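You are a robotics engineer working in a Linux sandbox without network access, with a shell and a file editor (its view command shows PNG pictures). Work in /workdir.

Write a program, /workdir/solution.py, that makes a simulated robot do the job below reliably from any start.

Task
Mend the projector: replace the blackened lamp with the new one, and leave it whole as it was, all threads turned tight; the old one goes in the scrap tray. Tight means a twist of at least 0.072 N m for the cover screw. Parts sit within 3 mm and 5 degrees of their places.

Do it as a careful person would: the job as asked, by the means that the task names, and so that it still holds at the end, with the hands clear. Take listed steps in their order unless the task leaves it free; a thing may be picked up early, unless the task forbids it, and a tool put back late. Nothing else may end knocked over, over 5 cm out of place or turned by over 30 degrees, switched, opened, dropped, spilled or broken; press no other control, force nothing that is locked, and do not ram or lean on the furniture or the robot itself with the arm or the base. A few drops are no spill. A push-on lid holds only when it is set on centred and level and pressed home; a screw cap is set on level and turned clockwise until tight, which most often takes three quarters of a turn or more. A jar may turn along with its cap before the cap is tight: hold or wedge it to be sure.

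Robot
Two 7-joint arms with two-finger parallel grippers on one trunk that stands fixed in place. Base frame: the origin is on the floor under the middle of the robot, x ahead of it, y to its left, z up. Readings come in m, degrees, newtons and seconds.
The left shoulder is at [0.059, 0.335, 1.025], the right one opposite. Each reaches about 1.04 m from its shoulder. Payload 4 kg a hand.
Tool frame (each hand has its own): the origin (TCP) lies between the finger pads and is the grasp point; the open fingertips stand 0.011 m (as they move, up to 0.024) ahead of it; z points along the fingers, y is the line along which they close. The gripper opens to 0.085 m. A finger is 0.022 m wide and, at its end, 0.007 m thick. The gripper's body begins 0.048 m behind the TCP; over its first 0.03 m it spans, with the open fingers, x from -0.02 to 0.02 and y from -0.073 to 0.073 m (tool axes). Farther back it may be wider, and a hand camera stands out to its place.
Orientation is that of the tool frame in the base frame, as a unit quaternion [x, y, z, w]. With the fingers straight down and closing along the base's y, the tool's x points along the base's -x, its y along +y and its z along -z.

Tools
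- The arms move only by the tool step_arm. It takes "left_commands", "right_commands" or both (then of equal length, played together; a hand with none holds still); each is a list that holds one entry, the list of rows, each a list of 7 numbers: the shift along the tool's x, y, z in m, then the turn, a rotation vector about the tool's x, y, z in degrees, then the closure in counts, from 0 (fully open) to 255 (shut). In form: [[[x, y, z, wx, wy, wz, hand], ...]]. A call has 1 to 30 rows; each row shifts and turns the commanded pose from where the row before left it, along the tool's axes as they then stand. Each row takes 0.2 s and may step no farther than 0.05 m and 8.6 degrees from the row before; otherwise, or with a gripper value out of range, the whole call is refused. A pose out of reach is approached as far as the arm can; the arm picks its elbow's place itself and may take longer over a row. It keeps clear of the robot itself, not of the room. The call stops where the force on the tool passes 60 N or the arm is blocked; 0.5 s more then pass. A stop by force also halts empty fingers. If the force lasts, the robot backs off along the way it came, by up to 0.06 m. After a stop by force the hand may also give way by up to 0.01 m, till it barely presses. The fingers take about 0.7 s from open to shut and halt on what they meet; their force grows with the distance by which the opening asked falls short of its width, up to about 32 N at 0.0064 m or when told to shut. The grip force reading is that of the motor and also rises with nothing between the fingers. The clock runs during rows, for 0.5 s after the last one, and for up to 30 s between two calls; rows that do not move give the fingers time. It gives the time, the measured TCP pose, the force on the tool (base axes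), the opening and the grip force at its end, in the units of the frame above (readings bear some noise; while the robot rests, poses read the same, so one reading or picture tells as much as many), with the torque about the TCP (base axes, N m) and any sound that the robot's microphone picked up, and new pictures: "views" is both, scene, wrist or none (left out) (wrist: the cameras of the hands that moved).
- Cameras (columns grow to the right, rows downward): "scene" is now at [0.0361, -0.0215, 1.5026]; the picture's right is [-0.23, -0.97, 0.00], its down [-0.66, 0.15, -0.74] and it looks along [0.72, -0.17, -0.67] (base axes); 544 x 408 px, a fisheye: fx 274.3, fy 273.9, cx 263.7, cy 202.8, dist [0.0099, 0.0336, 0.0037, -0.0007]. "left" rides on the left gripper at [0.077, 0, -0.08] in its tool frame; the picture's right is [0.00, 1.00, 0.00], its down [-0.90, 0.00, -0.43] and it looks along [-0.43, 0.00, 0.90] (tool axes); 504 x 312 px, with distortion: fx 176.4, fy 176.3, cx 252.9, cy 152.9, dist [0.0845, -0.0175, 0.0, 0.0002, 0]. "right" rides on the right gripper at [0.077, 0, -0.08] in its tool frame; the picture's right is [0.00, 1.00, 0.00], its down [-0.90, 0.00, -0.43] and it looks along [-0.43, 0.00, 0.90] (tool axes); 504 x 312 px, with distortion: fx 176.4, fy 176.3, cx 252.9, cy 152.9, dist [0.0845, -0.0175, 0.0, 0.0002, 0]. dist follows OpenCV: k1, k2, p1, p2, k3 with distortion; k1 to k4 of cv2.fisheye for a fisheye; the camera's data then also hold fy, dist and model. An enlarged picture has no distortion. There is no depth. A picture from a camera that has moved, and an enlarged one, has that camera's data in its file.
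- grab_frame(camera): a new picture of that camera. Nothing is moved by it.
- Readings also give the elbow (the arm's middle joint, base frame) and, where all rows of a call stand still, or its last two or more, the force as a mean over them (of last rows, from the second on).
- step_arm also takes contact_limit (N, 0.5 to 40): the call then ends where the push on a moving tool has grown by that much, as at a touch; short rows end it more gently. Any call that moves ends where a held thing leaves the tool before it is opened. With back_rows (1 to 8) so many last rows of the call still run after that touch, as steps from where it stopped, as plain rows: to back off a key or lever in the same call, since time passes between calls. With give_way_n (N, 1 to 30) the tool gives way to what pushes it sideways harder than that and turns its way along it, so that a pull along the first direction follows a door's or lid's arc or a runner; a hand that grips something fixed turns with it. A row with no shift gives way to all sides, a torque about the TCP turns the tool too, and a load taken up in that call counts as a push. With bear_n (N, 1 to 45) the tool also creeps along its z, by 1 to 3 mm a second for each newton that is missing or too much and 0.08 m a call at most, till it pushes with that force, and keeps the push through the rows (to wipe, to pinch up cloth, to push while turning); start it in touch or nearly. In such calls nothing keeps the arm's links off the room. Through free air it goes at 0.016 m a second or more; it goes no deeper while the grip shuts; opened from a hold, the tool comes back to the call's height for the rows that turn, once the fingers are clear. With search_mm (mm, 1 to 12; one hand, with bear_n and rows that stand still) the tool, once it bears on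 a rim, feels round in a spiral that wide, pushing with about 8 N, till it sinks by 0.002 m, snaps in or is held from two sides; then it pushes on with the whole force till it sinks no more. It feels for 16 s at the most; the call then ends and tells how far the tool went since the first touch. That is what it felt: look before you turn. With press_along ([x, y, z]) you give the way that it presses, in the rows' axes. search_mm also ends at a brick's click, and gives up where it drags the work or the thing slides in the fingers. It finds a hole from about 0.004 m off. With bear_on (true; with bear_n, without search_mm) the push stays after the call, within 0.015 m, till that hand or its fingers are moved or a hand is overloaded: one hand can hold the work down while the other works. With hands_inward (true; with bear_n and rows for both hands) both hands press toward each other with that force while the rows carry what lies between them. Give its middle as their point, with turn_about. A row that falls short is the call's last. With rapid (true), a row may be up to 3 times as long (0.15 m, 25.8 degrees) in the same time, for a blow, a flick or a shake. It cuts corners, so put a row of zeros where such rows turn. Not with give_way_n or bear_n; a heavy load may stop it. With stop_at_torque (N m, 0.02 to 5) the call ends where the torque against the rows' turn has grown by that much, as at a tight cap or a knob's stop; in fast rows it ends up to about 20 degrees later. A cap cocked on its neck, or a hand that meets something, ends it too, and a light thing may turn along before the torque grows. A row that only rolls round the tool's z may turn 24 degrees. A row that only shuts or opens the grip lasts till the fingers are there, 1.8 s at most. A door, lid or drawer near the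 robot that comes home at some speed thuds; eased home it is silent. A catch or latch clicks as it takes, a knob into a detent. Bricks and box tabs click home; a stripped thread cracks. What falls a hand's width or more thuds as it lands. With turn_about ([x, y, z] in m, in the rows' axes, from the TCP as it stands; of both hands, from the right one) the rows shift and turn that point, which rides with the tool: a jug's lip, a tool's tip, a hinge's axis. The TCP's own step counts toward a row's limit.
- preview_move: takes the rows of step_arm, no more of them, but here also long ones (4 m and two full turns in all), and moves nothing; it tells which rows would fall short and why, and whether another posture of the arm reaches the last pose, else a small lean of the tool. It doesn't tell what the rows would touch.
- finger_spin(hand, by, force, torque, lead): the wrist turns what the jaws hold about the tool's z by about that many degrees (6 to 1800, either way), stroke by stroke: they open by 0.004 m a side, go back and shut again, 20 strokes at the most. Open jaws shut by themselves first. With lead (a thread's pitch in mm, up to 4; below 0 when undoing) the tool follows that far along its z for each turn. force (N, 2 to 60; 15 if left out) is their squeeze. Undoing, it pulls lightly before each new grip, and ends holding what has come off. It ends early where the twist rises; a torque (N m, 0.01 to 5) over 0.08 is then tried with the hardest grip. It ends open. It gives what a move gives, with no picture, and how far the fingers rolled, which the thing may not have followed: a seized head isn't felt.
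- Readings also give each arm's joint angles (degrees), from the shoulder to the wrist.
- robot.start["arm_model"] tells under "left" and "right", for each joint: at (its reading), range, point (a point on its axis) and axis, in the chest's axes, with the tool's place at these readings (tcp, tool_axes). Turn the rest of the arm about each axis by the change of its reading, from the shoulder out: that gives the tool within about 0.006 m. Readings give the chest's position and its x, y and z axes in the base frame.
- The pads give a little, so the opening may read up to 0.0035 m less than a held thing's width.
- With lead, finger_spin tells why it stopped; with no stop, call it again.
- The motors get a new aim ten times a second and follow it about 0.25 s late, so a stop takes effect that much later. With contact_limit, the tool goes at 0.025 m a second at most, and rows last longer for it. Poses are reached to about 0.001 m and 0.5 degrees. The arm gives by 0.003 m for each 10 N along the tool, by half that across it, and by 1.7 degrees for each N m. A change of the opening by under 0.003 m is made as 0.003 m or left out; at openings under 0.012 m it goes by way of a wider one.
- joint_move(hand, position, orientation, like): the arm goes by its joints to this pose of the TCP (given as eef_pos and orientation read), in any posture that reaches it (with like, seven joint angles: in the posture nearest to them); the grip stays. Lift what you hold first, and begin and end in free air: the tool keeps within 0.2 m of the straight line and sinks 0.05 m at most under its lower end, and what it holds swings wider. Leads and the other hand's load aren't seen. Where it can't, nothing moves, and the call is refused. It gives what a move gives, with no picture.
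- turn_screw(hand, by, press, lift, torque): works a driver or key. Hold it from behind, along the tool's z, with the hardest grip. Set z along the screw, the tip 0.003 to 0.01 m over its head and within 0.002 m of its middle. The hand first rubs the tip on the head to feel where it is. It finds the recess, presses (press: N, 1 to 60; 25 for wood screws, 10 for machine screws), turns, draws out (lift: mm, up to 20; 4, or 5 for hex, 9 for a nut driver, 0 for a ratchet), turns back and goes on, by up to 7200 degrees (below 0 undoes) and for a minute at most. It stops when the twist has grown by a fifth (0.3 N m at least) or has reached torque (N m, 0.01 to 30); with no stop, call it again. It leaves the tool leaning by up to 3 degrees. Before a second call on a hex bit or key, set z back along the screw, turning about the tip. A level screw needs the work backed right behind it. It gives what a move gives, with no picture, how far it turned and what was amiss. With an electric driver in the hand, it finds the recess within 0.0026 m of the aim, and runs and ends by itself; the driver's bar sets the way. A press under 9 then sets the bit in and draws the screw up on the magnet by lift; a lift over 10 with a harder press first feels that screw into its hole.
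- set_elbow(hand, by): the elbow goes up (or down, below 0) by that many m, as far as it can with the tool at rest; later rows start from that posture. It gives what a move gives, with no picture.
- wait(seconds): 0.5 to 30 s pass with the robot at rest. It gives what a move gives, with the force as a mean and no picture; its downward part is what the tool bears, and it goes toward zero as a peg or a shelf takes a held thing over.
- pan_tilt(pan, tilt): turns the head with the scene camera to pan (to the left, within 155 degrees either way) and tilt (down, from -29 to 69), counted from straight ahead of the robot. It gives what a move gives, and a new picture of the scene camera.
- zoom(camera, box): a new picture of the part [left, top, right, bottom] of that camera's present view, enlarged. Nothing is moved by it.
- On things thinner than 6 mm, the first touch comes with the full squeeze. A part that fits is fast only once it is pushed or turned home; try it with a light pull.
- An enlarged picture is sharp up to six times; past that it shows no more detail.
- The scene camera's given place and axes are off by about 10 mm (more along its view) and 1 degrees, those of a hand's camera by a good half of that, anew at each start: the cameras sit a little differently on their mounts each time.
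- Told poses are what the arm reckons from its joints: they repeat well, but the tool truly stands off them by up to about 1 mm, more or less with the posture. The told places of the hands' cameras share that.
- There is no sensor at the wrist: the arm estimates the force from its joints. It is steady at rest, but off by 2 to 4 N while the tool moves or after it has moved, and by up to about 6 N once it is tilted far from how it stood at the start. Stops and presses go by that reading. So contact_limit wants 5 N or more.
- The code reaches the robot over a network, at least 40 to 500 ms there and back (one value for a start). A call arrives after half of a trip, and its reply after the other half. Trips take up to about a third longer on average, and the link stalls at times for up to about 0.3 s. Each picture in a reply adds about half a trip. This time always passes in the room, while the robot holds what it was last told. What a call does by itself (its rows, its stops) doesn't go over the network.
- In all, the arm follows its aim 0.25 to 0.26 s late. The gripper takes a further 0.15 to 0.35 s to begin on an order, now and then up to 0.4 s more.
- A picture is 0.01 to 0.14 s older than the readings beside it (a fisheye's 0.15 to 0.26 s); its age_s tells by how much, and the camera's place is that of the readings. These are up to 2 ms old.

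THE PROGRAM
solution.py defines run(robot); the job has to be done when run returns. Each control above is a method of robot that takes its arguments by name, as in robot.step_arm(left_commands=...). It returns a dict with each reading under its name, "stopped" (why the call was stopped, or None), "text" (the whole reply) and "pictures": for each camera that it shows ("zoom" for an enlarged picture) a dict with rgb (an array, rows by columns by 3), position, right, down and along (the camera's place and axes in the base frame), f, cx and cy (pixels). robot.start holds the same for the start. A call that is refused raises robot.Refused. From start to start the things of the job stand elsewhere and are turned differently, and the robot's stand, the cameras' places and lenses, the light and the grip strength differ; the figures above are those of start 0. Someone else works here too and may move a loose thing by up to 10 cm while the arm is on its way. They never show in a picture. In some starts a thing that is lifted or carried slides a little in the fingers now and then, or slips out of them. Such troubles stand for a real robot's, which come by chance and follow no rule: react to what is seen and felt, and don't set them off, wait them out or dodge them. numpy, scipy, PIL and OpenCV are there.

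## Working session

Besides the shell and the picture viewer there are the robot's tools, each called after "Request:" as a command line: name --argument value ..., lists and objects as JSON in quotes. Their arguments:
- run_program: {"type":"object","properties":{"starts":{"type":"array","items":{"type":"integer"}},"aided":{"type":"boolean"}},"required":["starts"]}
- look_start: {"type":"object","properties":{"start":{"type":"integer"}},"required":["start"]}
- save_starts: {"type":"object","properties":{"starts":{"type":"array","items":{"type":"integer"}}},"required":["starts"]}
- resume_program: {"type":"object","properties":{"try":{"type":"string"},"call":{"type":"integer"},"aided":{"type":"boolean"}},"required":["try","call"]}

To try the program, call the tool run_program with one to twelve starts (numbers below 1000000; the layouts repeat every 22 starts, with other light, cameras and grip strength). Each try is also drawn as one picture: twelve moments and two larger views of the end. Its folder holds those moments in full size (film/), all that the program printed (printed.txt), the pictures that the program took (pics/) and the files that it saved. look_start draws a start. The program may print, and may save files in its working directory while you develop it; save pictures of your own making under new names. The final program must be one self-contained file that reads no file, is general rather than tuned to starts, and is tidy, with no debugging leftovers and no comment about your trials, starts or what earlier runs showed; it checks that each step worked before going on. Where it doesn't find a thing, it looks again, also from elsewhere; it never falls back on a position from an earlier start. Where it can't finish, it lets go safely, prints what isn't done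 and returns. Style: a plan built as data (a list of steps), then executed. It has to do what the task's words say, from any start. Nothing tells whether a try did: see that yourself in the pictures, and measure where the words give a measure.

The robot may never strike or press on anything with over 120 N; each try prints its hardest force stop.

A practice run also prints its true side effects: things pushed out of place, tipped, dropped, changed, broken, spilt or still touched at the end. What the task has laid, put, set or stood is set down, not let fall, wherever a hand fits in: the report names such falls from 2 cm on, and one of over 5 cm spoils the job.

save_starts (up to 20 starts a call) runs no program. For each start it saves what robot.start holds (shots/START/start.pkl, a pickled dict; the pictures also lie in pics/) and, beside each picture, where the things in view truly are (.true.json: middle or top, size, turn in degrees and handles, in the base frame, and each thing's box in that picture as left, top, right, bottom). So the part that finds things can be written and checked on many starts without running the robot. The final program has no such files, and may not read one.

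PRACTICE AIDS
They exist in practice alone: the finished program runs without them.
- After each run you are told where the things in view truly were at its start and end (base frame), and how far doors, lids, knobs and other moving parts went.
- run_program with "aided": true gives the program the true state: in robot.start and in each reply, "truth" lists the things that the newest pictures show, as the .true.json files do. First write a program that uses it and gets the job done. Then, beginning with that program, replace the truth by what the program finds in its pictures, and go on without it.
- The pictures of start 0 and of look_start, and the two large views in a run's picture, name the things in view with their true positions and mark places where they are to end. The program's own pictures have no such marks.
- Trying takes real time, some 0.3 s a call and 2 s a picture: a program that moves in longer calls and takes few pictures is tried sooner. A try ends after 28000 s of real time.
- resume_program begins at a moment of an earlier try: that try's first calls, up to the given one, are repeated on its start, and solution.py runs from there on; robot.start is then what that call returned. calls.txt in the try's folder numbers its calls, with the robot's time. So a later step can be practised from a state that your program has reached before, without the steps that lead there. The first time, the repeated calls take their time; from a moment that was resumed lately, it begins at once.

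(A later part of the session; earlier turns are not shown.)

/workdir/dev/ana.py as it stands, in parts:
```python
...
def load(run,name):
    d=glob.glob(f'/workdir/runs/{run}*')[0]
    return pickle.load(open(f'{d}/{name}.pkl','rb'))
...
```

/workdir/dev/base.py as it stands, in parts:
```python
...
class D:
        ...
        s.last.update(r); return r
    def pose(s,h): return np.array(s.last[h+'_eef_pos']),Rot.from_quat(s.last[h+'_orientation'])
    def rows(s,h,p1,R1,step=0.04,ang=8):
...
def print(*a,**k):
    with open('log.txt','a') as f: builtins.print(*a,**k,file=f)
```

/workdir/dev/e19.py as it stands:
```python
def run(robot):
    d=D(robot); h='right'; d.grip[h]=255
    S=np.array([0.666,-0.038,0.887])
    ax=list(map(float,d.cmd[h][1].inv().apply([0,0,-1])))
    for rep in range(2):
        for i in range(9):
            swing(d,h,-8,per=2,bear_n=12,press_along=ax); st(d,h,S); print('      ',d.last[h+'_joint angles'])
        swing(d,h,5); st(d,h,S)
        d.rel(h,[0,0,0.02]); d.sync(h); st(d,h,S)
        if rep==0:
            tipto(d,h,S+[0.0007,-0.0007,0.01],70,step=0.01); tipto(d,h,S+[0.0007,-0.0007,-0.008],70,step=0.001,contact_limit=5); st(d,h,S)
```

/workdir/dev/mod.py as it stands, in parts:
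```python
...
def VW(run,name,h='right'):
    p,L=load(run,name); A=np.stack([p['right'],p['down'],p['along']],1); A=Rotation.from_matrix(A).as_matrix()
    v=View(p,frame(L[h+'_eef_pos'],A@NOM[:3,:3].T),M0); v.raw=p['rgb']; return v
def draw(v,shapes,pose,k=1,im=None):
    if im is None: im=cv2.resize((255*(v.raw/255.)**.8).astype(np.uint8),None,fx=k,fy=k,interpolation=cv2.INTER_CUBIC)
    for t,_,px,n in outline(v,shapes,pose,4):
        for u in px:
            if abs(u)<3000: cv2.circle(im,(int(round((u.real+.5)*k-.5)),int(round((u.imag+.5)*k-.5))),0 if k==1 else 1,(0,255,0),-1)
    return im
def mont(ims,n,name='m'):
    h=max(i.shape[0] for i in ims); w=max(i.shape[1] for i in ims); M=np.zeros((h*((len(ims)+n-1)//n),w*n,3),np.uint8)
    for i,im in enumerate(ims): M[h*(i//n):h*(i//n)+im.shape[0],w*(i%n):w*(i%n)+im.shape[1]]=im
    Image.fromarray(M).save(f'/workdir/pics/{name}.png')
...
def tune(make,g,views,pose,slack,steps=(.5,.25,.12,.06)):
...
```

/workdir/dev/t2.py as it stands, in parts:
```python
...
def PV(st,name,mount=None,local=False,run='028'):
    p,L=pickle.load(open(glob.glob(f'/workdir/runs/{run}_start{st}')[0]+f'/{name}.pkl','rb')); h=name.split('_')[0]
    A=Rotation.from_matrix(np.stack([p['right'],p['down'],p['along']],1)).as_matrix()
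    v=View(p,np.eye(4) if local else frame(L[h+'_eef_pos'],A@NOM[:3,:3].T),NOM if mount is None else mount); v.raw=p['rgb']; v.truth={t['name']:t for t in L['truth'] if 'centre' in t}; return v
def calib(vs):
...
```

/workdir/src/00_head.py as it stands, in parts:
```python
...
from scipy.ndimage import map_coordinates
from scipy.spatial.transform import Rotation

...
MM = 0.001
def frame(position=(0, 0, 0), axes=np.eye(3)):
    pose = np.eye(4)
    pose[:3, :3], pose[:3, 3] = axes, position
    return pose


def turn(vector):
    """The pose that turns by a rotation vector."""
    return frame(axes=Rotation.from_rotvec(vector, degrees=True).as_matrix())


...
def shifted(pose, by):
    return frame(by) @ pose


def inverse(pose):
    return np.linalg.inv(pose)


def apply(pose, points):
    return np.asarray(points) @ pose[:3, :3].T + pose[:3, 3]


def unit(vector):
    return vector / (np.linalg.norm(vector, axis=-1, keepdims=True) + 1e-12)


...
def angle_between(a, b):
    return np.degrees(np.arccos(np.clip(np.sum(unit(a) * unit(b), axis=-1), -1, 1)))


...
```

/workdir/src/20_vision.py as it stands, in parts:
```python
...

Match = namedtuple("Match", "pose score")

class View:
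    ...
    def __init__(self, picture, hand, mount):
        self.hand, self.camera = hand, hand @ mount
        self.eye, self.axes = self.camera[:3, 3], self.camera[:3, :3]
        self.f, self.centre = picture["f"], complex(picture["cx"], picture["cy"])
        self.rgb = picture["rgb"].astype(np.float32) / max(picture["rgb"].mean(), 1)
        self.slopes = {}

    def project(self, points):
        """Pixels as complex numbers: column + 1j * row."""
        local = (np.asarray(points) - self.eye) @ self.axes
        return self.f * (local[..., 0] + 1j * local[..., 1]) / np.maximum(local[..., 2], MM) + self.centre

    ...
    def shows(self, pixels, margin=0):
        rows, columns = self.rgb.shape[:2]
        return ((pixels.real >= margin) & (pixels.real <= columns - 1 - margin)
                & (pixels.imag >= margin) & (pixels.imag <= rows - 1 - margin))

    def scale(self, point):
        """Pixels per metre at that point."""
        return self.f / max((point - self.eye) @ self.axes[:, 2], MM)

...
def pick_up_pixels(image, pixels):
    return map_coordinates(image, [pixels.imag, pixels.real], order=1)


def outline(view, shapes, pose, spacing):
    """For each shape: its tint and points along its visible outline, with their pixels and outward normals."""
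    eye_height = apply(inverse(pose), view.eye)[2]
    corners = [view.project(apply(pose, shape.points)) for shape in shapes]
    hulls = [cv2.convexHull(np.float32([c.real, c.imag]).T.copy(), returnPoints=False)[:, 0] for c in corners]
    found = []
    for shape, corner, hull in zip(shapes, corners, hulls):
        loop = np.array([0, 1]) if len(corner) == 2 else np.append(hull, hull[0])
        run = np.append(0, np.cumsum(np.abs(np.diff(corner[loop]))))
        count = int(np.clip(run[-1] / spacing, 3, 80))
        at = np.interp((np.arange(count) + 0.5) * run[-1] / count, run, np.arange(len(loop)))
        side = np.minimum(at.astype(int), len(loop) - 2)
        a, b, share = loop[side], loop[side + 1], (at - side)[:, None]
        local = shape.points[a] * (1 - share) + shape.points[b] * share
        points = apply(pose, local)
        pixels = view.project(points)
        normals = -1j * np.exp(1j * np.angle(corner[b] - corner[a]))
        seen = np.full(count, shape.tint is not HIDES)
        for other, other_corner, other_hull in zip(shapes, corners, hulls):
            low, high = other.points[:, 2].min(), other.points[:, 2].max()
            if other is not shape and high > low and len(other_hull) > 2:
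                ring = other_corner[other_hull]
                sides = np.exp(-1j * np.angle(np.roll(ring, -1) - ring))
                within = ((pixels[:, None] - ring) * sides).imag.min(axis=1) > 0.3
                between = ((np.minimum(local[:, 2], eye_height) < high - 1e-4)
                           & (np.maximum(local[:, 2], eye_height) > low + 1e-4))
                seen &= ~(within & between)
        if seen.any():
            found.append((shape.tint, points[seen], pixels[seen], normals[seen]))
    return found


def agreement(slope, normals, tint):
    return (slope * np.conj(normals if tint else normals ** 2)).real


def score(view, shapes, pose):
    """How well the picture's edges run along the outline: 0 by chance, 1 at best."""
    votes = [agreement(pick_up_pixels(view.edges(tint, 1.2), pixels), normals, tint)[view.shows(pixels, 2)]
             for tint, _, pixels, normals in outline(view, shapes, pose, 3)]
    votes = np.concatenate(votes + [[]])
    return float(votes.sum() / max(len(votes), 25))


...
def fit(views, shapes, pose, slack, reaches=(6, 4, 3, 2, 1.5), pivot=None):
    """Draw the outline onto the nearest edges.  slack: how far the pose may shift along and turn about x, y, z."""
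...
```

View /workdir/pics/m.png

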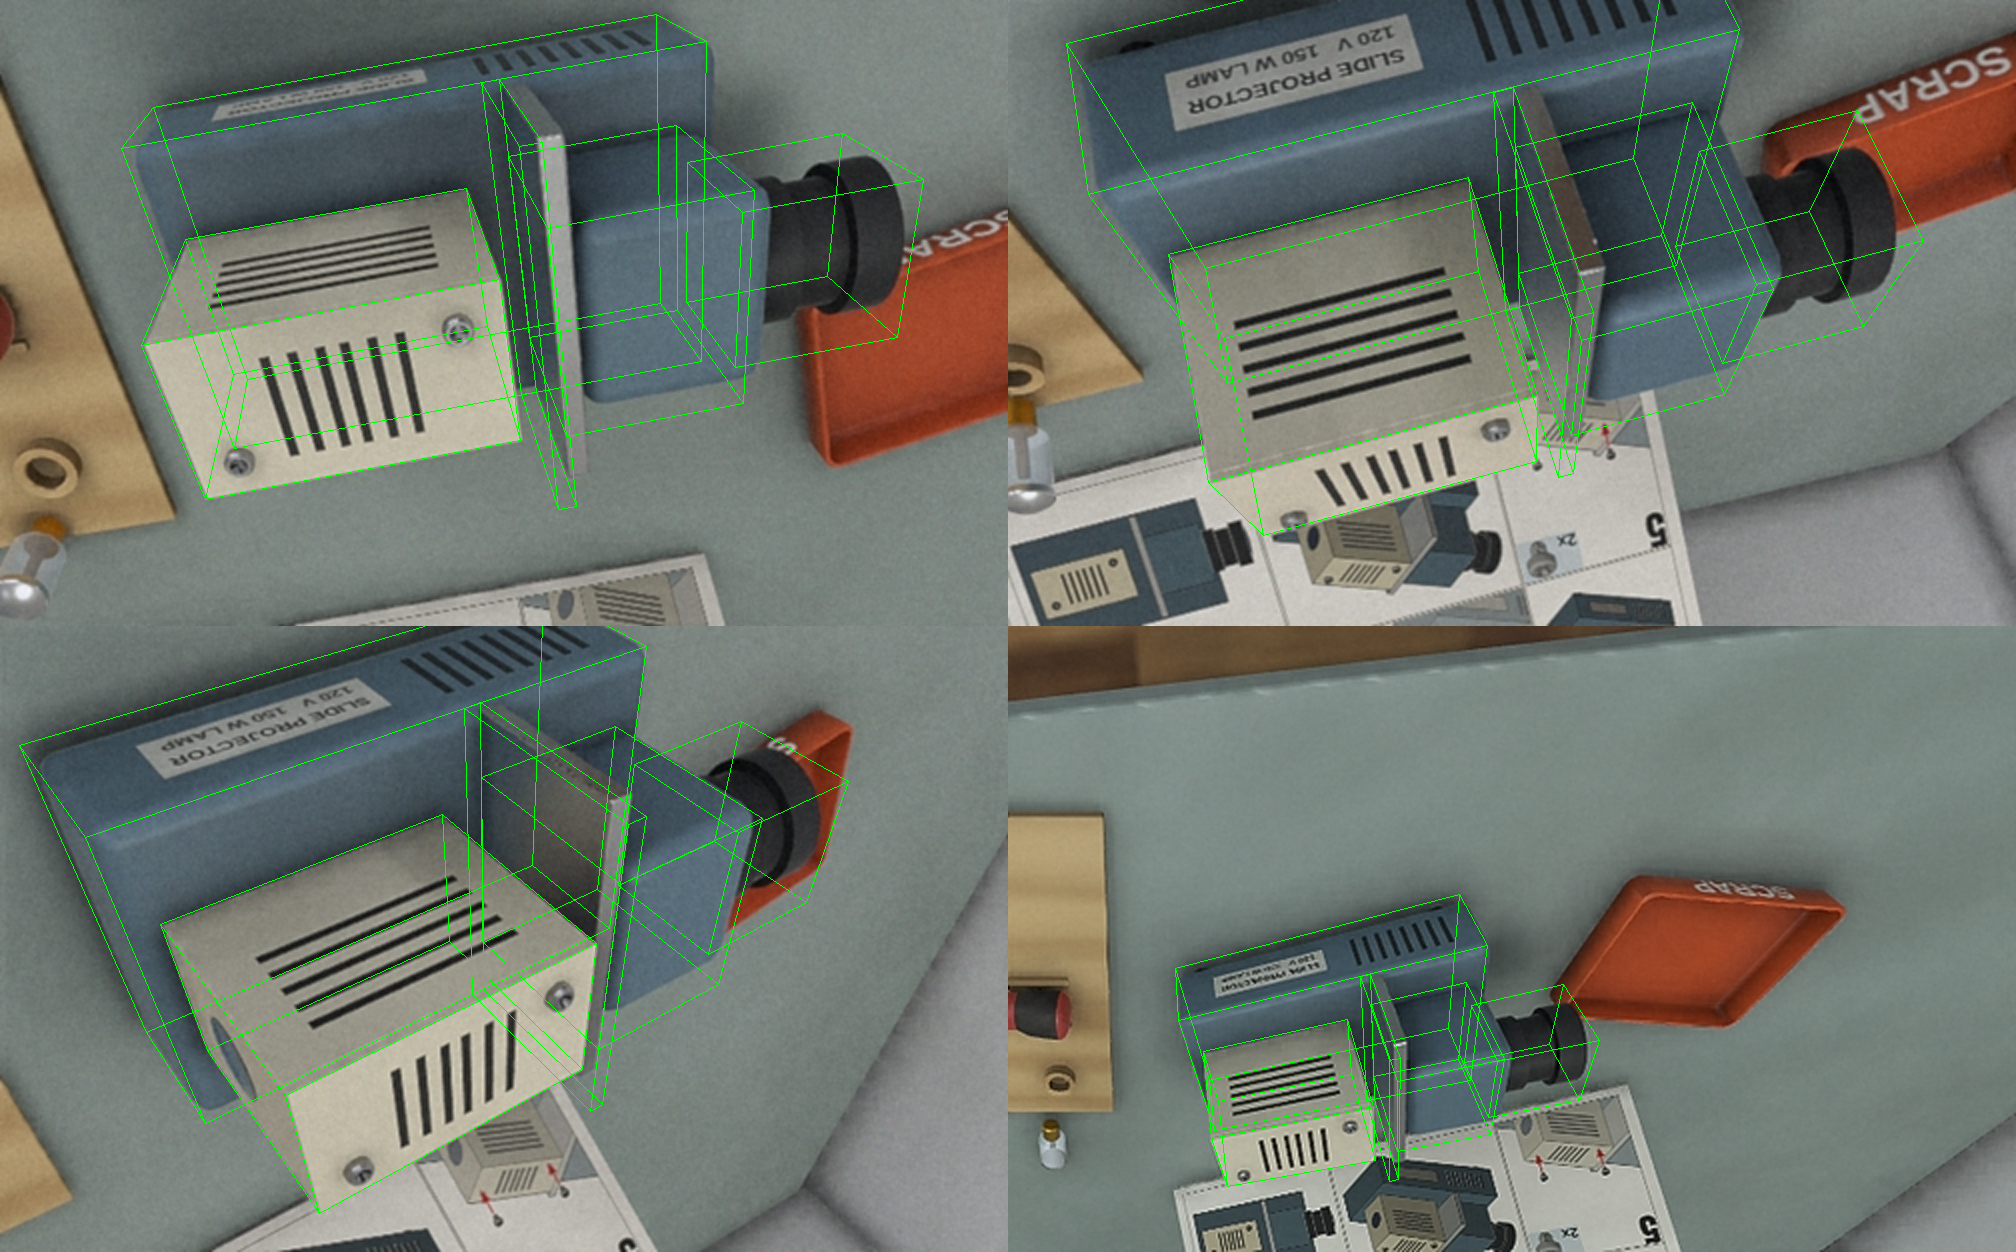

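```bash
cd /workdir && python3 - <<'E'
s=open('src/00_head.py').read()
s=s.replace("from scipy.spatial.transform import Rotation","from scipy.spatial import ConvexHull\nfrom scipy.spatial.transform import Rotation")
s+='''

def gap_between(a, b):
    """How far apart two boxes are at least; each is given by its eight corners."""
    sides_a, sides_b = unit(a[[1, 2, 4]] - a[0]), unit(b[[1, 2, 4]] - b[0])
    axes = np.vstack([sides_a, sides_b, unit(np.cross(sides_a[:, None], sides_b).reshape(9, 3))])
    a, b = a @ axes.T, b @ axes.T
    return np.maximum(a.min(axis=0) - b.max(axis=0), b.min(axis=0) - a.max(axis=0)).max()
'''
open('src/00_head.py','w').write(s)
s=open('src/20_vision.py').read()
a=s.index('def outline'); b=s.index('def agreement')
s=s[:a]+'''def outline(view, shapes, pose, spacing):
    """For each shape: its tint and points along its visible outline, with their pixels and outward normals."""
    tints, points, normals = [], [], []
    for shape in shapes:
        if shape.tint is HIDES:
            continue
        corners = view.project(apply(pose, shape.points))
        hull = cv2.convexHull(np.float32([corners.real, corners.imag]).T.copy(), returnPoints=False)[:, 0]
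        loop = np.array([0, 1]) if len(corners) == 2 else np.append(hull, hull[0])
        run = np.append(0, np.cumsum(np.abs(np.diff(corners[loop]))))
        count = int(np.clip(run[-1] / spacing, 3, 80))
        at = np.interp((np.arange(count) + 0.5) * run[-1] / count, run, np.arange(len(loop)))
        side = np.minimum(at.astype(int), len(loop) - 2)
        a, b, share = loop[side], loop[side + 1], (at - side)[:, None]
        tints += [shape.tint] * count
        points.append(apply(pose, shape.points[a] * (1 - share) + shape.points[b] * share))
        normals.append(-1j * np.exp(1j * np.angle(corners[b] - corners[a])))
    points, normals = np.vstack(points), np.concatenate(normals)
    seen = np.ones(len(points), bool)
    for bodies, place in [(shapes, pose)] + view.in_the_way:
        back = inverse(place)
        eye, local = apply(back, view.eye), apply(back, points)
        for body in bodies:
            seen &= ~body.hides(eye, local)
    groups = {tint: seen & [tint == other for other in tints] for tint in dict.fromkeys(tints)}
    return [(tint, points[group], view.project(points[group]), normals[group])
            for tint, group in groups.items() if group.any()]


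'''+s[b:]
s=s.replace("        self.slopes = {}\n","        self.slopes, self.in_the_way = {}, []\n").replace("For each shape: its tint and points along its visible outline, with their pixels and outward normals.","For each tint: points along the visible outline of its shapes, with their pixels and outward normals.")
open('src/20_vision.py','w').write(s)
E
cat > src/10_parts.py <<'E'


# ---------------------------------------------------------------------------------------------------- the parts

# A tint is a mix of red, green and blue that is higher on a shape than round it.
DARK, LIGHT = (-.33, -.33, -.33), (.33, .33, .33)
RED, AMBER, BLUE, STEEL = (.8, -1, 0), (.4, 0, -.9), (-1, -.4, 1.2), (1.3, 0, -1)
ANY, HIDES = None, ()  # any edge will do; the shape only hides others


class Shape:
    """A convex body or patch, or a single edge with the tint on its right.  Its points are given in millimetres."""

    def __init__(self, points, tint):
        self.points, self.tint = MM * np.array(points, float), tint
        self.box = np.array(list(product(*zip(self.points.min(axis=0), self.points.max(axis=0)))))
        self.solid = np.linalg.matrix_rank(self.points - self.points[0], 1e-6) == 3
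        if self.solid:
            self.faces = np.unique(ConvexHull(self.points).equations.round(7), axis=0) + [0, 0, 0, 0.1 * MM]

    def hides(self, eye, points):
        if not self.solid:
            return np.zeros(len(points), bool)
        start, end = self.faces @ np.append(eye, 1), points @ self.faces[:, :3].T + self.faces[:, 3]
        crossing = start / (start - end + 1e-15)
        enters = np.where(start > 0, np.where(end < 0, crossing, 1), 0).max(axis=1)
        return enters < np.where((start <= 0) & (end > 0), crossing, 1).min(axis=1)


def lathe(profile, tint, at=(0, 0), squareness=2):
    """A body round the z axis, from (height, radius) pairs."""
    angles = np.linspace(0, 2 * np.pi, 32, endpoint=False)
    ring = np.stack([np.cos(angles), np.sin(angles)], axis=1)
    ring = ring / np.linalg.norm(ring, squareness, axis=1, keepdims=True)
    return Shape([(*(at + radius * way), height) for height, radius in profile for way in ring], tint)


def block(xs, ys, zs, tint=HIDES):
    return Shape(list(product(xs, ys, zs)), tint)


def finger_edges(*edges):
    return [Shape(ends, DARK) for a, b in edges for ends in ([a, b], np.multiply([b, a], [1, -1, 1]))]


def middle_of(shapes):
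    return np.mean([shape.points.mean(axis=0) for shape in shapes], axis=0)


# The open fingers as their own camera sees them, in the tool frame.
FINGER_RIMS = finger_edges(
    [(9.56, -49.3, 9.38), (9.56, -43.7, 9.38)], [(6, -42.5, 11), (-5, -42.5, 11)],
    [(-10.91, -42.5, 3), (-10.91, -42.5, -24)], [(-10.91, -43.5, -26.25), (-10.91, -46, -26.25)],
    [(7, -55.77, -22), (7, -55.77, -11)], [(7, -68.44, -33.77), (7, -62.34, -31.56)])
FINGER_SEAMS = finger_edges(
    [(10.91, -43.95, -23), (10.91, -43.95, 4)], [(10.91, -48.9, -26.36), (10.91, -45.1, -26.36)],
    [(10.91, -49.05, -8), (10.91, -49.05, -24)])
E
cd dev && cat > t4.py <<'E'
from t2 import *
CAL=pickle.load(open('cal028.pkl','rb'))
W=lambda st,n:PV(st,n,CAL[st,n.split('_')[0]])
SEAT=frame([.646,-.004,.802])@turn([0,0,-82]); ims=[]
FL=[.002,.002,.002,0,0,2]
def cover(g):
    return ([block((-g[0],g[0]),(-g[1],g[1]),(0,g[2]),ANY)]+[block((x-g[4],x+g[4]),(-g[5],g[5]),[g[2]],DARK) for x in g[3]*np.arange(-2.5,3)]
      +[block((-g[6],g[6]),[y],(z-g[9],z+g[9]),DARK) for y in(-g[1],g[1]) for z in g[7]+g[8]*np.arange(-2,3)])
vs=[VW('027',n) for n in('c0','c2','c4','c6','c8','p0','p1','p2')]
g,P=tune(cover,[50,27,81.5,7.755,1.475,17,35,46,7.5,1.5],vs,SEAT,FL,(2,1,.5,.25,.12)); print('cover',g,P[:3,3],[round(score(v,cover(g),P),2) for v in vs]); ims+=[draw(v,cover(g),P) for v in(vs[1],vs[6])]
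def proj(g): return [block((g[0],g[1]),(-g[2],g[2]),(g[3],0),BLUE),block((g[4],g[5]),(-g[6],g[6]),(0,78)),block((g[7],g[4]),(-g[8],g[8]),(0,g[9]),BLUE),block((-179,g[7]),(-g[10],g[10]),(g[11]-g[10],g[11]+g[10]),DARK),block((-50,50),(-27,27),(0,81.5),ANY)]
vs=[VW('027',n) for n in('p0','p1','p2')]
g,P=tune(proj,[-137,57,58,-55,-71,-65,50,-133,31,70,18,40],vs,SEAT,[0]*6,(2,1,1)); print('proj',g,[round(score(v,proj(g),P),2) for v in vs]); ims+=[draw(v,proj(g),P) for v in vs[:2]]
HO=[(36.5,15),(-36.5,-15)]
def plate(g): return [block((-g[0],g[0]),(-g[1],g[1]),[5],STEEL)]+[s for at in HO for s in(lathe([(5,4.5),(g[2],4.5)],HIDES,at),lathe([(g[2],g[3])],ANY,at),lathe([(g[2],g[4])],ANY,at))]+[lathe([(5,g[5]),(g[6],g[5])],HIDES),lathe([(g[6],g[5])],ANY),lathe([(g[6],g[7])],DARK)]
vs=[VW('013','a3'),VW('013','a1'),VW('012','a4'),VW('012','a5'),VW('011','a4'),VW('011','a5')]
for v in vs[2:4]: v.in_the_way=[([lathe([(5,12.5),(62,12.5)],HIDES)],SEAT)]
for v in vs[4:]: v.in_the_way=[([lathe([(5,19.5),(72,19.5)],HIDES)],SEAT)]
g,P=tune(plate,[47.5,24.5,78,4.5,2.5,15.5,18,8.5],[vs[0]]+vs[2:],SEAT,FL,(1,.5,.25,.12)); print('plate',g,P[:3,3],[round(score(v,plate(g),P),2) for v in vs]); ims+=[draw(v,plate(g),fit([v],plate(g),P,FL).pose) for v in vs]
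for v in vs: print((fit([v],plate(g),P,FL).pose[:3,3]-SEAT[:3,3])*1000)
vs=[VW('027','l%d'%i) for i in range(5)]
def lamp(g,t=LIGHT): return [lathe([(0,g[8]),(g[9],g[0]),(g[1],g[0])],AMBER), lathe([(g[1],g[2]),(g[1]+g[7],g[3]),(g[4],g[3]),(g[5],g[6]),(57,3)],t)]
g,P=tune(lamp,[7.75,16.5,10,12.25,51,55,9,2.5,7,1.5],vs,frame([.7865,-.163,.748]),[.002,.002,0,0,0,0]); print('lamp',g,P[:3,3],[round(score(v,lamp(g),P),2) for v in vs]); ims+=[draw(v,lamp(g),P) for v in vs[:1]]
v=VW('012','a5'); m=fit([v],lamp(g,DARK),shifted(SEAT,[0,0,.005]),FL); print(m.pose[:3,3],m.score); ims.append(draw(v,lamp(g,DARK),m.pose))
mont(ims,3)
E
time python3 t4.py
```

```text
Traceback (most recent call last):
  File "/workdir/dev/t4.py", line 10, in <module>
    g,P=tune(cover,[50,27,81.5,7.755,1.475,17,35,46,7.5,1.5],vs,SEAT,FL,(2,1,.5,.25,.12)); print('cover',g,P[:3,3],[round(score(v,cover(g),P),2) for v in vs]); ims+=[draw(v,cover(g),P) for v in(vs[1],vs[6])]
        ~~~~^^^^^^^^^^^^^^^^^^^^^^^^^^^^^^^^^^^^^^^^^^^^^^^^^^^^^^^^^^^^^^^^^^^^^^^^^^^^^
  File "/workdir/dev/mod.py", line 36, in tune
    pose=fit(views,make(g),pose,slack).pose; poses=[fit([v],make(g),pose,[.0003]*3+[0,0,0]).pose for v in views]; best=sc(g,poses)
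         ~~~^^^^^^^^^^^^^^^^^^^^^^^^^^
  File "/workdir/src/20_vision.py", line 133, in fit
    good = (best > FAINT_EDGE) & (best >= np.maximum(before, after)) & view.shows(pixels, reach + 2)
                   ^^^^^^^^^^
NameError: name 'FAINT_EDGE' is not defined

real	0m0.616s
user	0m0.541s
sys	0m0.146s
```

View /workdir/pics/m.png

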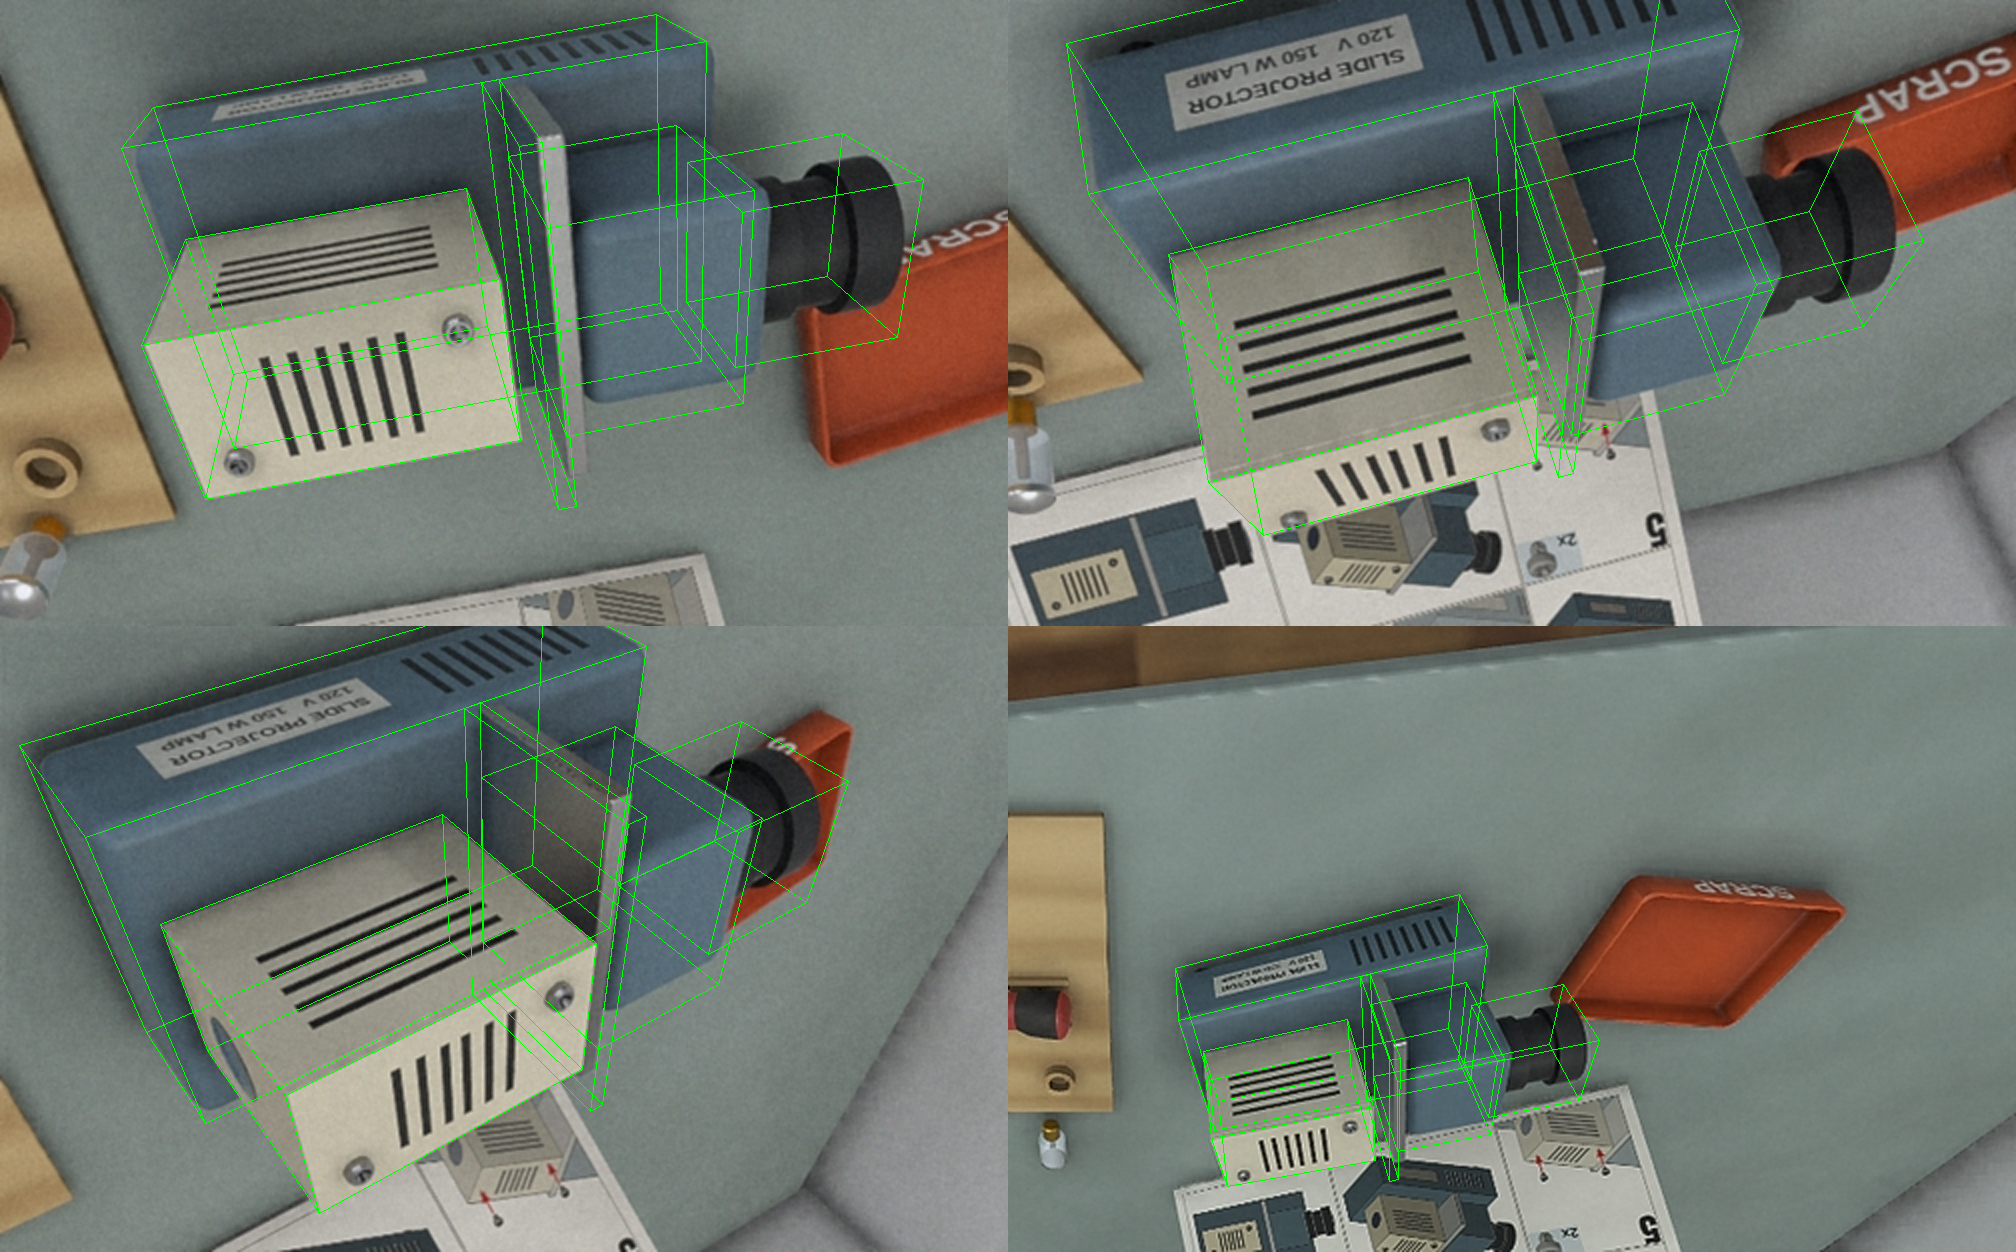

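```bash
cd /workdir && sed -i 's/^Match = namedtuple("Match", "pose score")/Match = namedtuple("Match", "pose score")\nFAINT_EDGE = 0.012  # a slope of brightness, per pixel, that grain alone can give/' src/20_vision.py && cd dev && export OMP_NUM_THREADS=1 OPENBLAS_NUM_THREADS=1 && time python3 t4.py
```

```text
cover [49.88  27.    80.63   7.755  1.475 16.88  33.62  46.5    8.     1.63 ] [ 0.6454 -0.0036  0.8032] [0.56, 0.99, 0.97, 0.97, 0.97, 0.92, 0.95, 0.97]
proj [-136.   58.   58.  -52.  -75.  -69.   55. -132.   30.   64.   19.   39.] [0.72, 0.74, 0.83]
plate [45.38 23.   76.13  4.5   4.5  15.13 17.51  8.38] [ 0.6455 -0.0034  0.8029] [0.86, 0.69, 0.76, 0.6, 0.83, 0.63]
[-1.1944  0.6479  0.0676]
[-0.2572  0.2393 -0.2275]
[-0.2002  0.7026  0.9043]
[-0.376   0.2787  0.2844]
[-0.1714  0.2072 -1.5006]
[-0.5528  0.3971  0.9883]
lamp [ 7.75 16.13  9.69 12.37 50.19 55.5   9.25  2.93  6.13  0.82] [ 0.7867 -0.1629  0.748 ] [0.82, 0.69, 0.64, 0.72, 0.72]
[ 0.644  -0.0038  0.8071] 0.6099512911895525
real	0m13.155s
user	0m12.950s
sys	0m0.115s
```

View /workdir/pics/m.png

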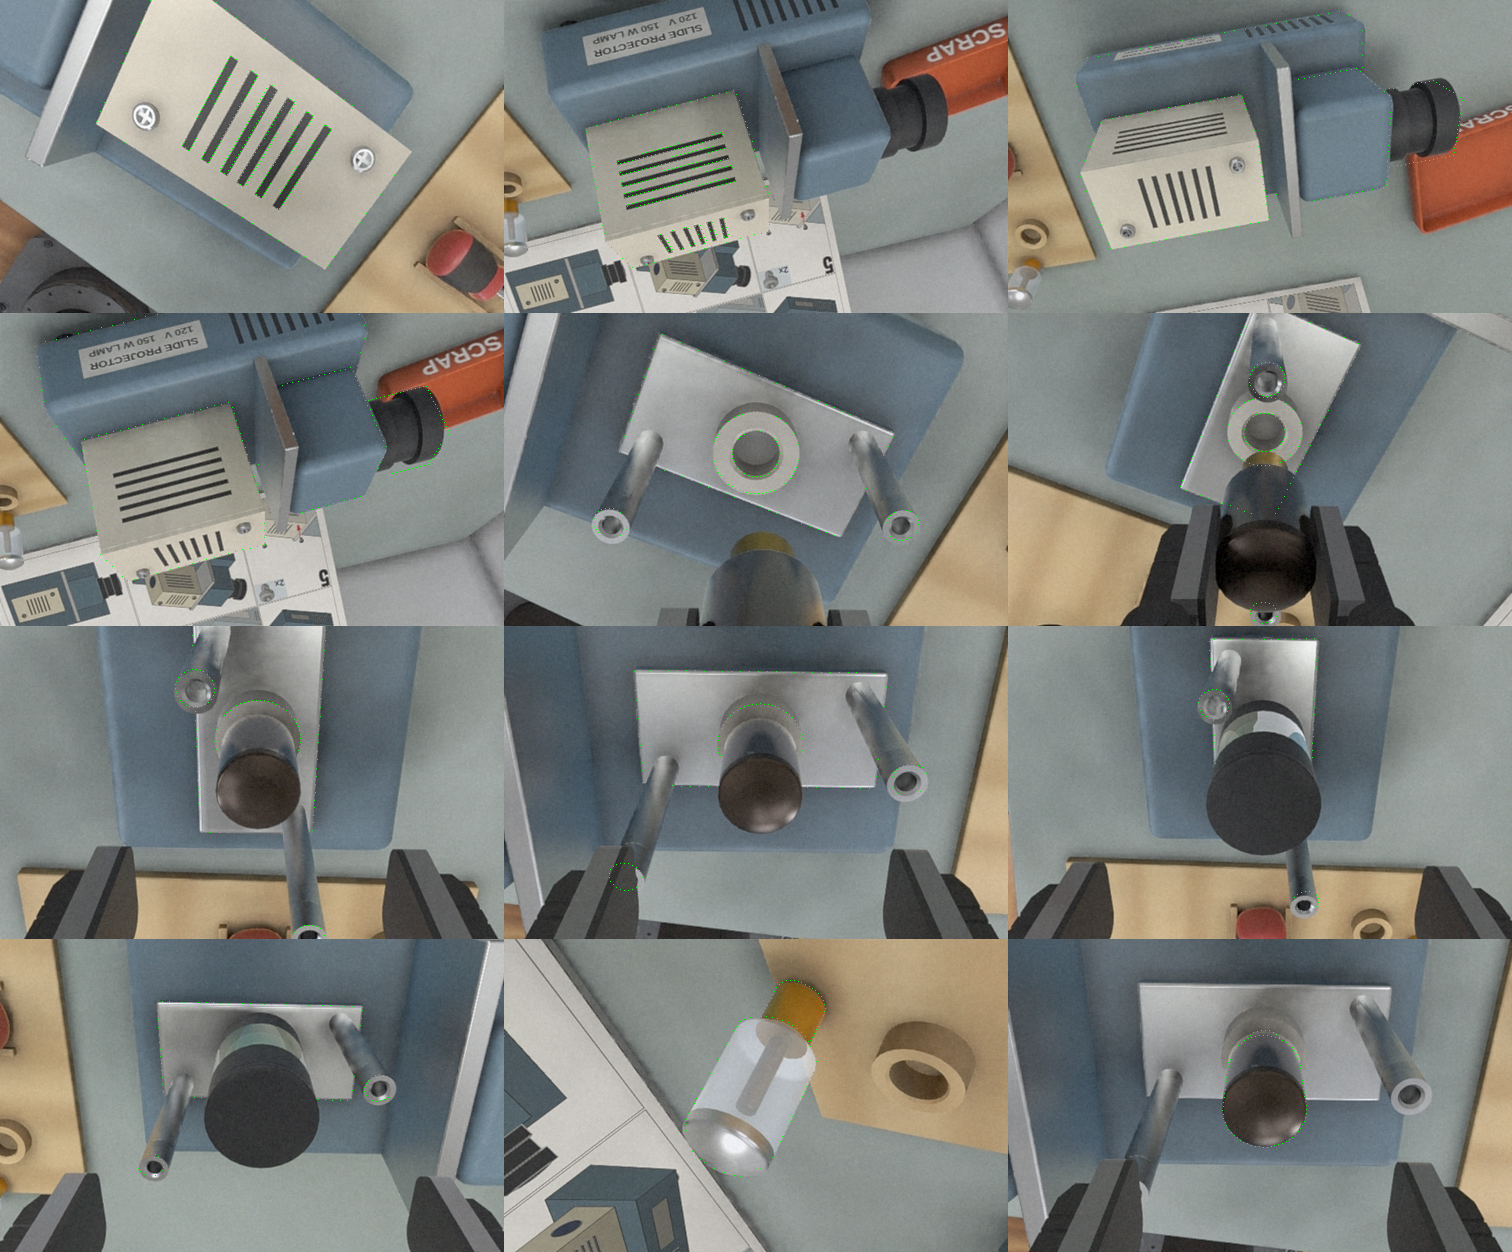

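```bash
cd /workdir/dev && cat > t5.py <<'E'
from t2 import *
def cross_angle(view,head,blur=2.5,lo=.6,hi=2.6,pw=1):
    ticks=np.linspace(-4,4,81); x,y=np.meshgrid(ticks,ticks)
    patch=pick_up_pixels(view.rgb.mean(axis=2),view.project(head+MM*np.dstack([x,y,0*x])))
    down,across=np.gradient(cv2.GaussianBlur(patch,(0,0),blur)); slope=across+1j*down
    w=np.abs(slope)**pw*(np.hypot(x,y)>lo)*(np.hypot(x,y)<hi)
    h=(w*np.exp(4j*np.angle(slope))).sum()/w.sum()
    return np.degrees(np.angle(h))/4,abs(h),patch
SEAT=frame([.6454,-.0036,.8838])@turn([0,0,-82]); ims=[]
HEAD=[lathe([(0,4.5),(2.5,4.5),(3.5,3.7)],ANY)]
for n in ['s0','s1']+['c%d'%i for i in range(1,10)]:
    v=VW('027',n)
    for s in(1,-1):
        P=frame(apply(SEAT,[s*.0365,s*.015,0]))
        if not v.shows(v.project(P[:3,3]),10): continue
        m=fit([v],HEAD,P,[.001,.001,0,0,0,0]); h=m.pose[:3,3]+Z*.0033
        r=[cross_angle(v,h,b,.6,hi,pw) for b,hi,pw in((1,2.6,1),(2,2.6,1),(2,3.2,1),(1.5,2.8,2))]
        print(n,s,round(v.scale(h)/1000,1),round(angle_between(v.eye-h,Z)),((m.pose-P)[:2,3]*1000).round(1),round(m.score,2),[(round(float(a),1),round(float(b),2)) for a,b,_ in r])
        ims.append(np.uint8(np.clip(cv2.resize(r[0][2],None,fx=2,fy=2)*110,0,255))[...,None].repeat(3,2))
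mont(ims,8)
def twist(pose,sh):
    wrist=pose[:3,3]-.3095*pose[:3,2]; span=wrist-sh; d=np.linalg.norm(span); al=(.4207**2-.3144**2+d*d)/(2*d)
    el=sh+unit(span)*al+unit(Z-span*span[2]/d**2)*np.sqrt(max(.4207**2-al**2,0)); n=np.cross(wrist-el,pose[:3,2])@pose[:3,:3]
    return d,angle_between(wrist-el,pose[:3,2]),np.degrees(np.arctan2(n[0],n[1])),el
for run,n,h in[('027','c2','right'),('027','c5','right'),('027','l1','right'),('020','a1','right'),('023','a0','right'),('028_start13','left_w','left'),('028_start1/../028_start20','left_w','left')]:
    p,L=load(run,n); P=frame(L[h+'_eef_pos'],Rotation.from_quat(L[h+'_orientation']).as_matrix())
    print(h,twist(P,np.array([.059,.335 if h=='left' else -.335,1.025])),L[h+'_joint angles'],L[h+'_elbow'])
E
python3 t5.py
```

```text
s0 1 8.0 20 [0.2 0.2] 0.75 [(8.0, 0.19), (3.3, 0.11), (-8.0, 0.11), (2.8, 0.19)]
s1 1 7.4 58 [-0.1  0.5] 0.57 [(22.0, 0.05), (21.1, 0.09), (17.2, 0.1), (31.7, 0.05)]
c1 1 2.6 21 [0.  0.7] 0.64 [(26.1, 0.08), (22.7, 0.04), (41.8, 0.03), (35.8, 0.09)]
c1 -1 3.2 8 [0.  0.3] 0.69 [(15.5, 0.32), (15.3, 0.32), (15.5, 0.29), (19.9, 0.63)]
c2 1 2.8 14 [ 0.2 -0.9] 0.65 [(20.1, 0.15), (19.3, 0.16), (17.4, 0.09), (18.2, 0.09)]
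c2 -1 2.9 14 [-0.8  0.5] 0.73 [(5.0, 0.07), (5.7, 0.06), (3.6, 0.15), (2.9, 0.14)]
c3 1 3.0 1 [0.1 0.3] 0.8 [(9.9, 0.33), (10.0, 0.33), (9.9, 0.22), (11.5, 0.28)]
c3 -1 2.5 24 [ 0.2 -0.4] 0.75 [(10.9, 0.06), (14.1, 0.03), (38.1, 0.04), (35.1, 0.04)]
c4 1 2.8 13 [-0.2  0.7] 0.82 [(9.0, 0.29), (10.7, 0.26), (9.8, 0.15), (10.2, 0.25)]
c4 -1 2.4 26 [ 0.3 -0.4] 0.56 [(27.6, 0.06), (33.2, 0.07), (34.5, 0.07), (33.7, 0.14)]
c5 1 3.1 36 [-0.3  0.4] 0.89 [(38.4, 0.07), (42.8, 0.07), (-35.5, 0.05), (43.5, 0.05)]
c5 -1 2.2 51 [ 0.2 -0.7] 0.69 [(-7.8, 0.24), (-7.9, 0.25), (-7.4, 0.24), (-5.8, 0.35)]
c6 1 2.8 33 [-0.3  0.6] 0.93 [(32.7, 0.03), (-35.5, 0.01), (27.3, 0.04), (8.2, 0.11)]
c6 -1 2.4 38 [ 0.1 -0.7] 0.75 [(41.3, 0.07), (39.9, 0.07), (-43.7, 0.05), (39.1, 0.14)]
c7 1 2.6 36 [-0.8  0.6] 0.89 [(11.3, 0.19), (10.7, 0.15), (8.9, 0.14), (9.5, 0.21)]
c7 -1 3.2 17 [-0.5 -0.6] 0.84 [(11.2, 0.23), (11.8, 0.21), (13.4, 0.08), (11.5, 0.18)]
c8 1 2.4 46 [-0.5 -0.1] 0.83 [(-41.1, 0.15), (-42.9, 0.14), (36.8, 0.14), (-43.3, 0.16)]
c8 -1 2.8 44 [-0.1 -1.3] 0.96 [(33.4, 0.03), (37.0, 0.05), (29.4, 0.11), (24.0, 0.14)]
c9 1 2.6 20 [0.3 1.2] 0.79 [(30.4, 0.08), (33.4, 0.11), (33.6, 0.12), (31.3, 0.13)]
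c9 -1 2.8 17 [0.6 0.6] 0.8 [(5.1, 0.15), (3.4, 0.12), (7.6, 0.1), (-0.4, 0.11)]
right (np.float64(0.665694876547334), np.float64(83.39350361795552), np.float64(167.84529699563896), array([ 0.3241, -0.1943,  1.3198])) [23.0, 45.6, -11.1, 51.5, 8.1, 83.2, 8.4] [0.3381, -0.218, 1.32]
right (np.float64(0.5517574092473552), np.float64(54.29937339384534), np.float64(-149.39868537592722), array([ 0.2896, -0.2829,  1.373 ])) [0.2, 35.7, -19.7, 83.7, -26.7, 49.4, -39.5] [0.3041, -0.3349, 1.3679]
right (np.float64(0.4132735325198331), np.float64(27.328045004842235), np.float64(4.37790490853019), array([ 0.3603, -0.2773,  1.3128])) [35.4, 52.1, 37.5, 114.8, 37.0, -38.4, -51.8] [0.3371, -0.1418, 1.2801]
right (np.float64(0.655970738170474), np.float64(68.64007337493838), np.float64(-66.89096623767291), array([ 0.4015, -0.1903,  1.2218])) [24.9, 61.6, 6.2, 55.4, 9.7, 67.4, -109.8] [0.3979, -0.1789, 1.2241]
right (np.float64(0.4156480797452555), np.float64(46.229187320245074), np.float64(-155.13747089712157), array([ 0.3084, -0.2903,  1.3609])) [-6.6, 39.7, -23.1, 112.7, -131.9, 36.2, -11.7] [0.3238, -0.367, 1.3499]
left (np.float64(0.46244890565950125), np.float64(59.87810207636759), np.float64(46.92426021946281), array([0.0306, 0.3247, 1.4446])) [97.4, -49.4, 53.1, 104.6, 50.3, 80.1, 156.7] [0.1092, 0.6429, 1.302]
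left (np.float64(0.46278981242643796), np.float64(59.203228068152036), np.float64(39.393046607866864), array([0.0263, 0.3267, 1.4443])) [-90.8, 30.4, -112.0, 102.0, 30.9, 63.8, 174.7] [0.0429, 0.5381, 1.3909]
```

```bash
cd /workdir && python3 - <<'E'
from PIL import Image
a=Image.open('pics/m.png'); b=Image.open('runs/027_start0/s0.png'); c=Image.open('runs/027_start0/s1.png')
M=Image.new('RGB',(max(a.width,1008),a.height+313)); M.paste(a,(0,0)); M.paste(b,(0,a.height)); M.paste(c,(504,a.height)); M.save('pics/m.png')
E
```

```text
(no output)
```

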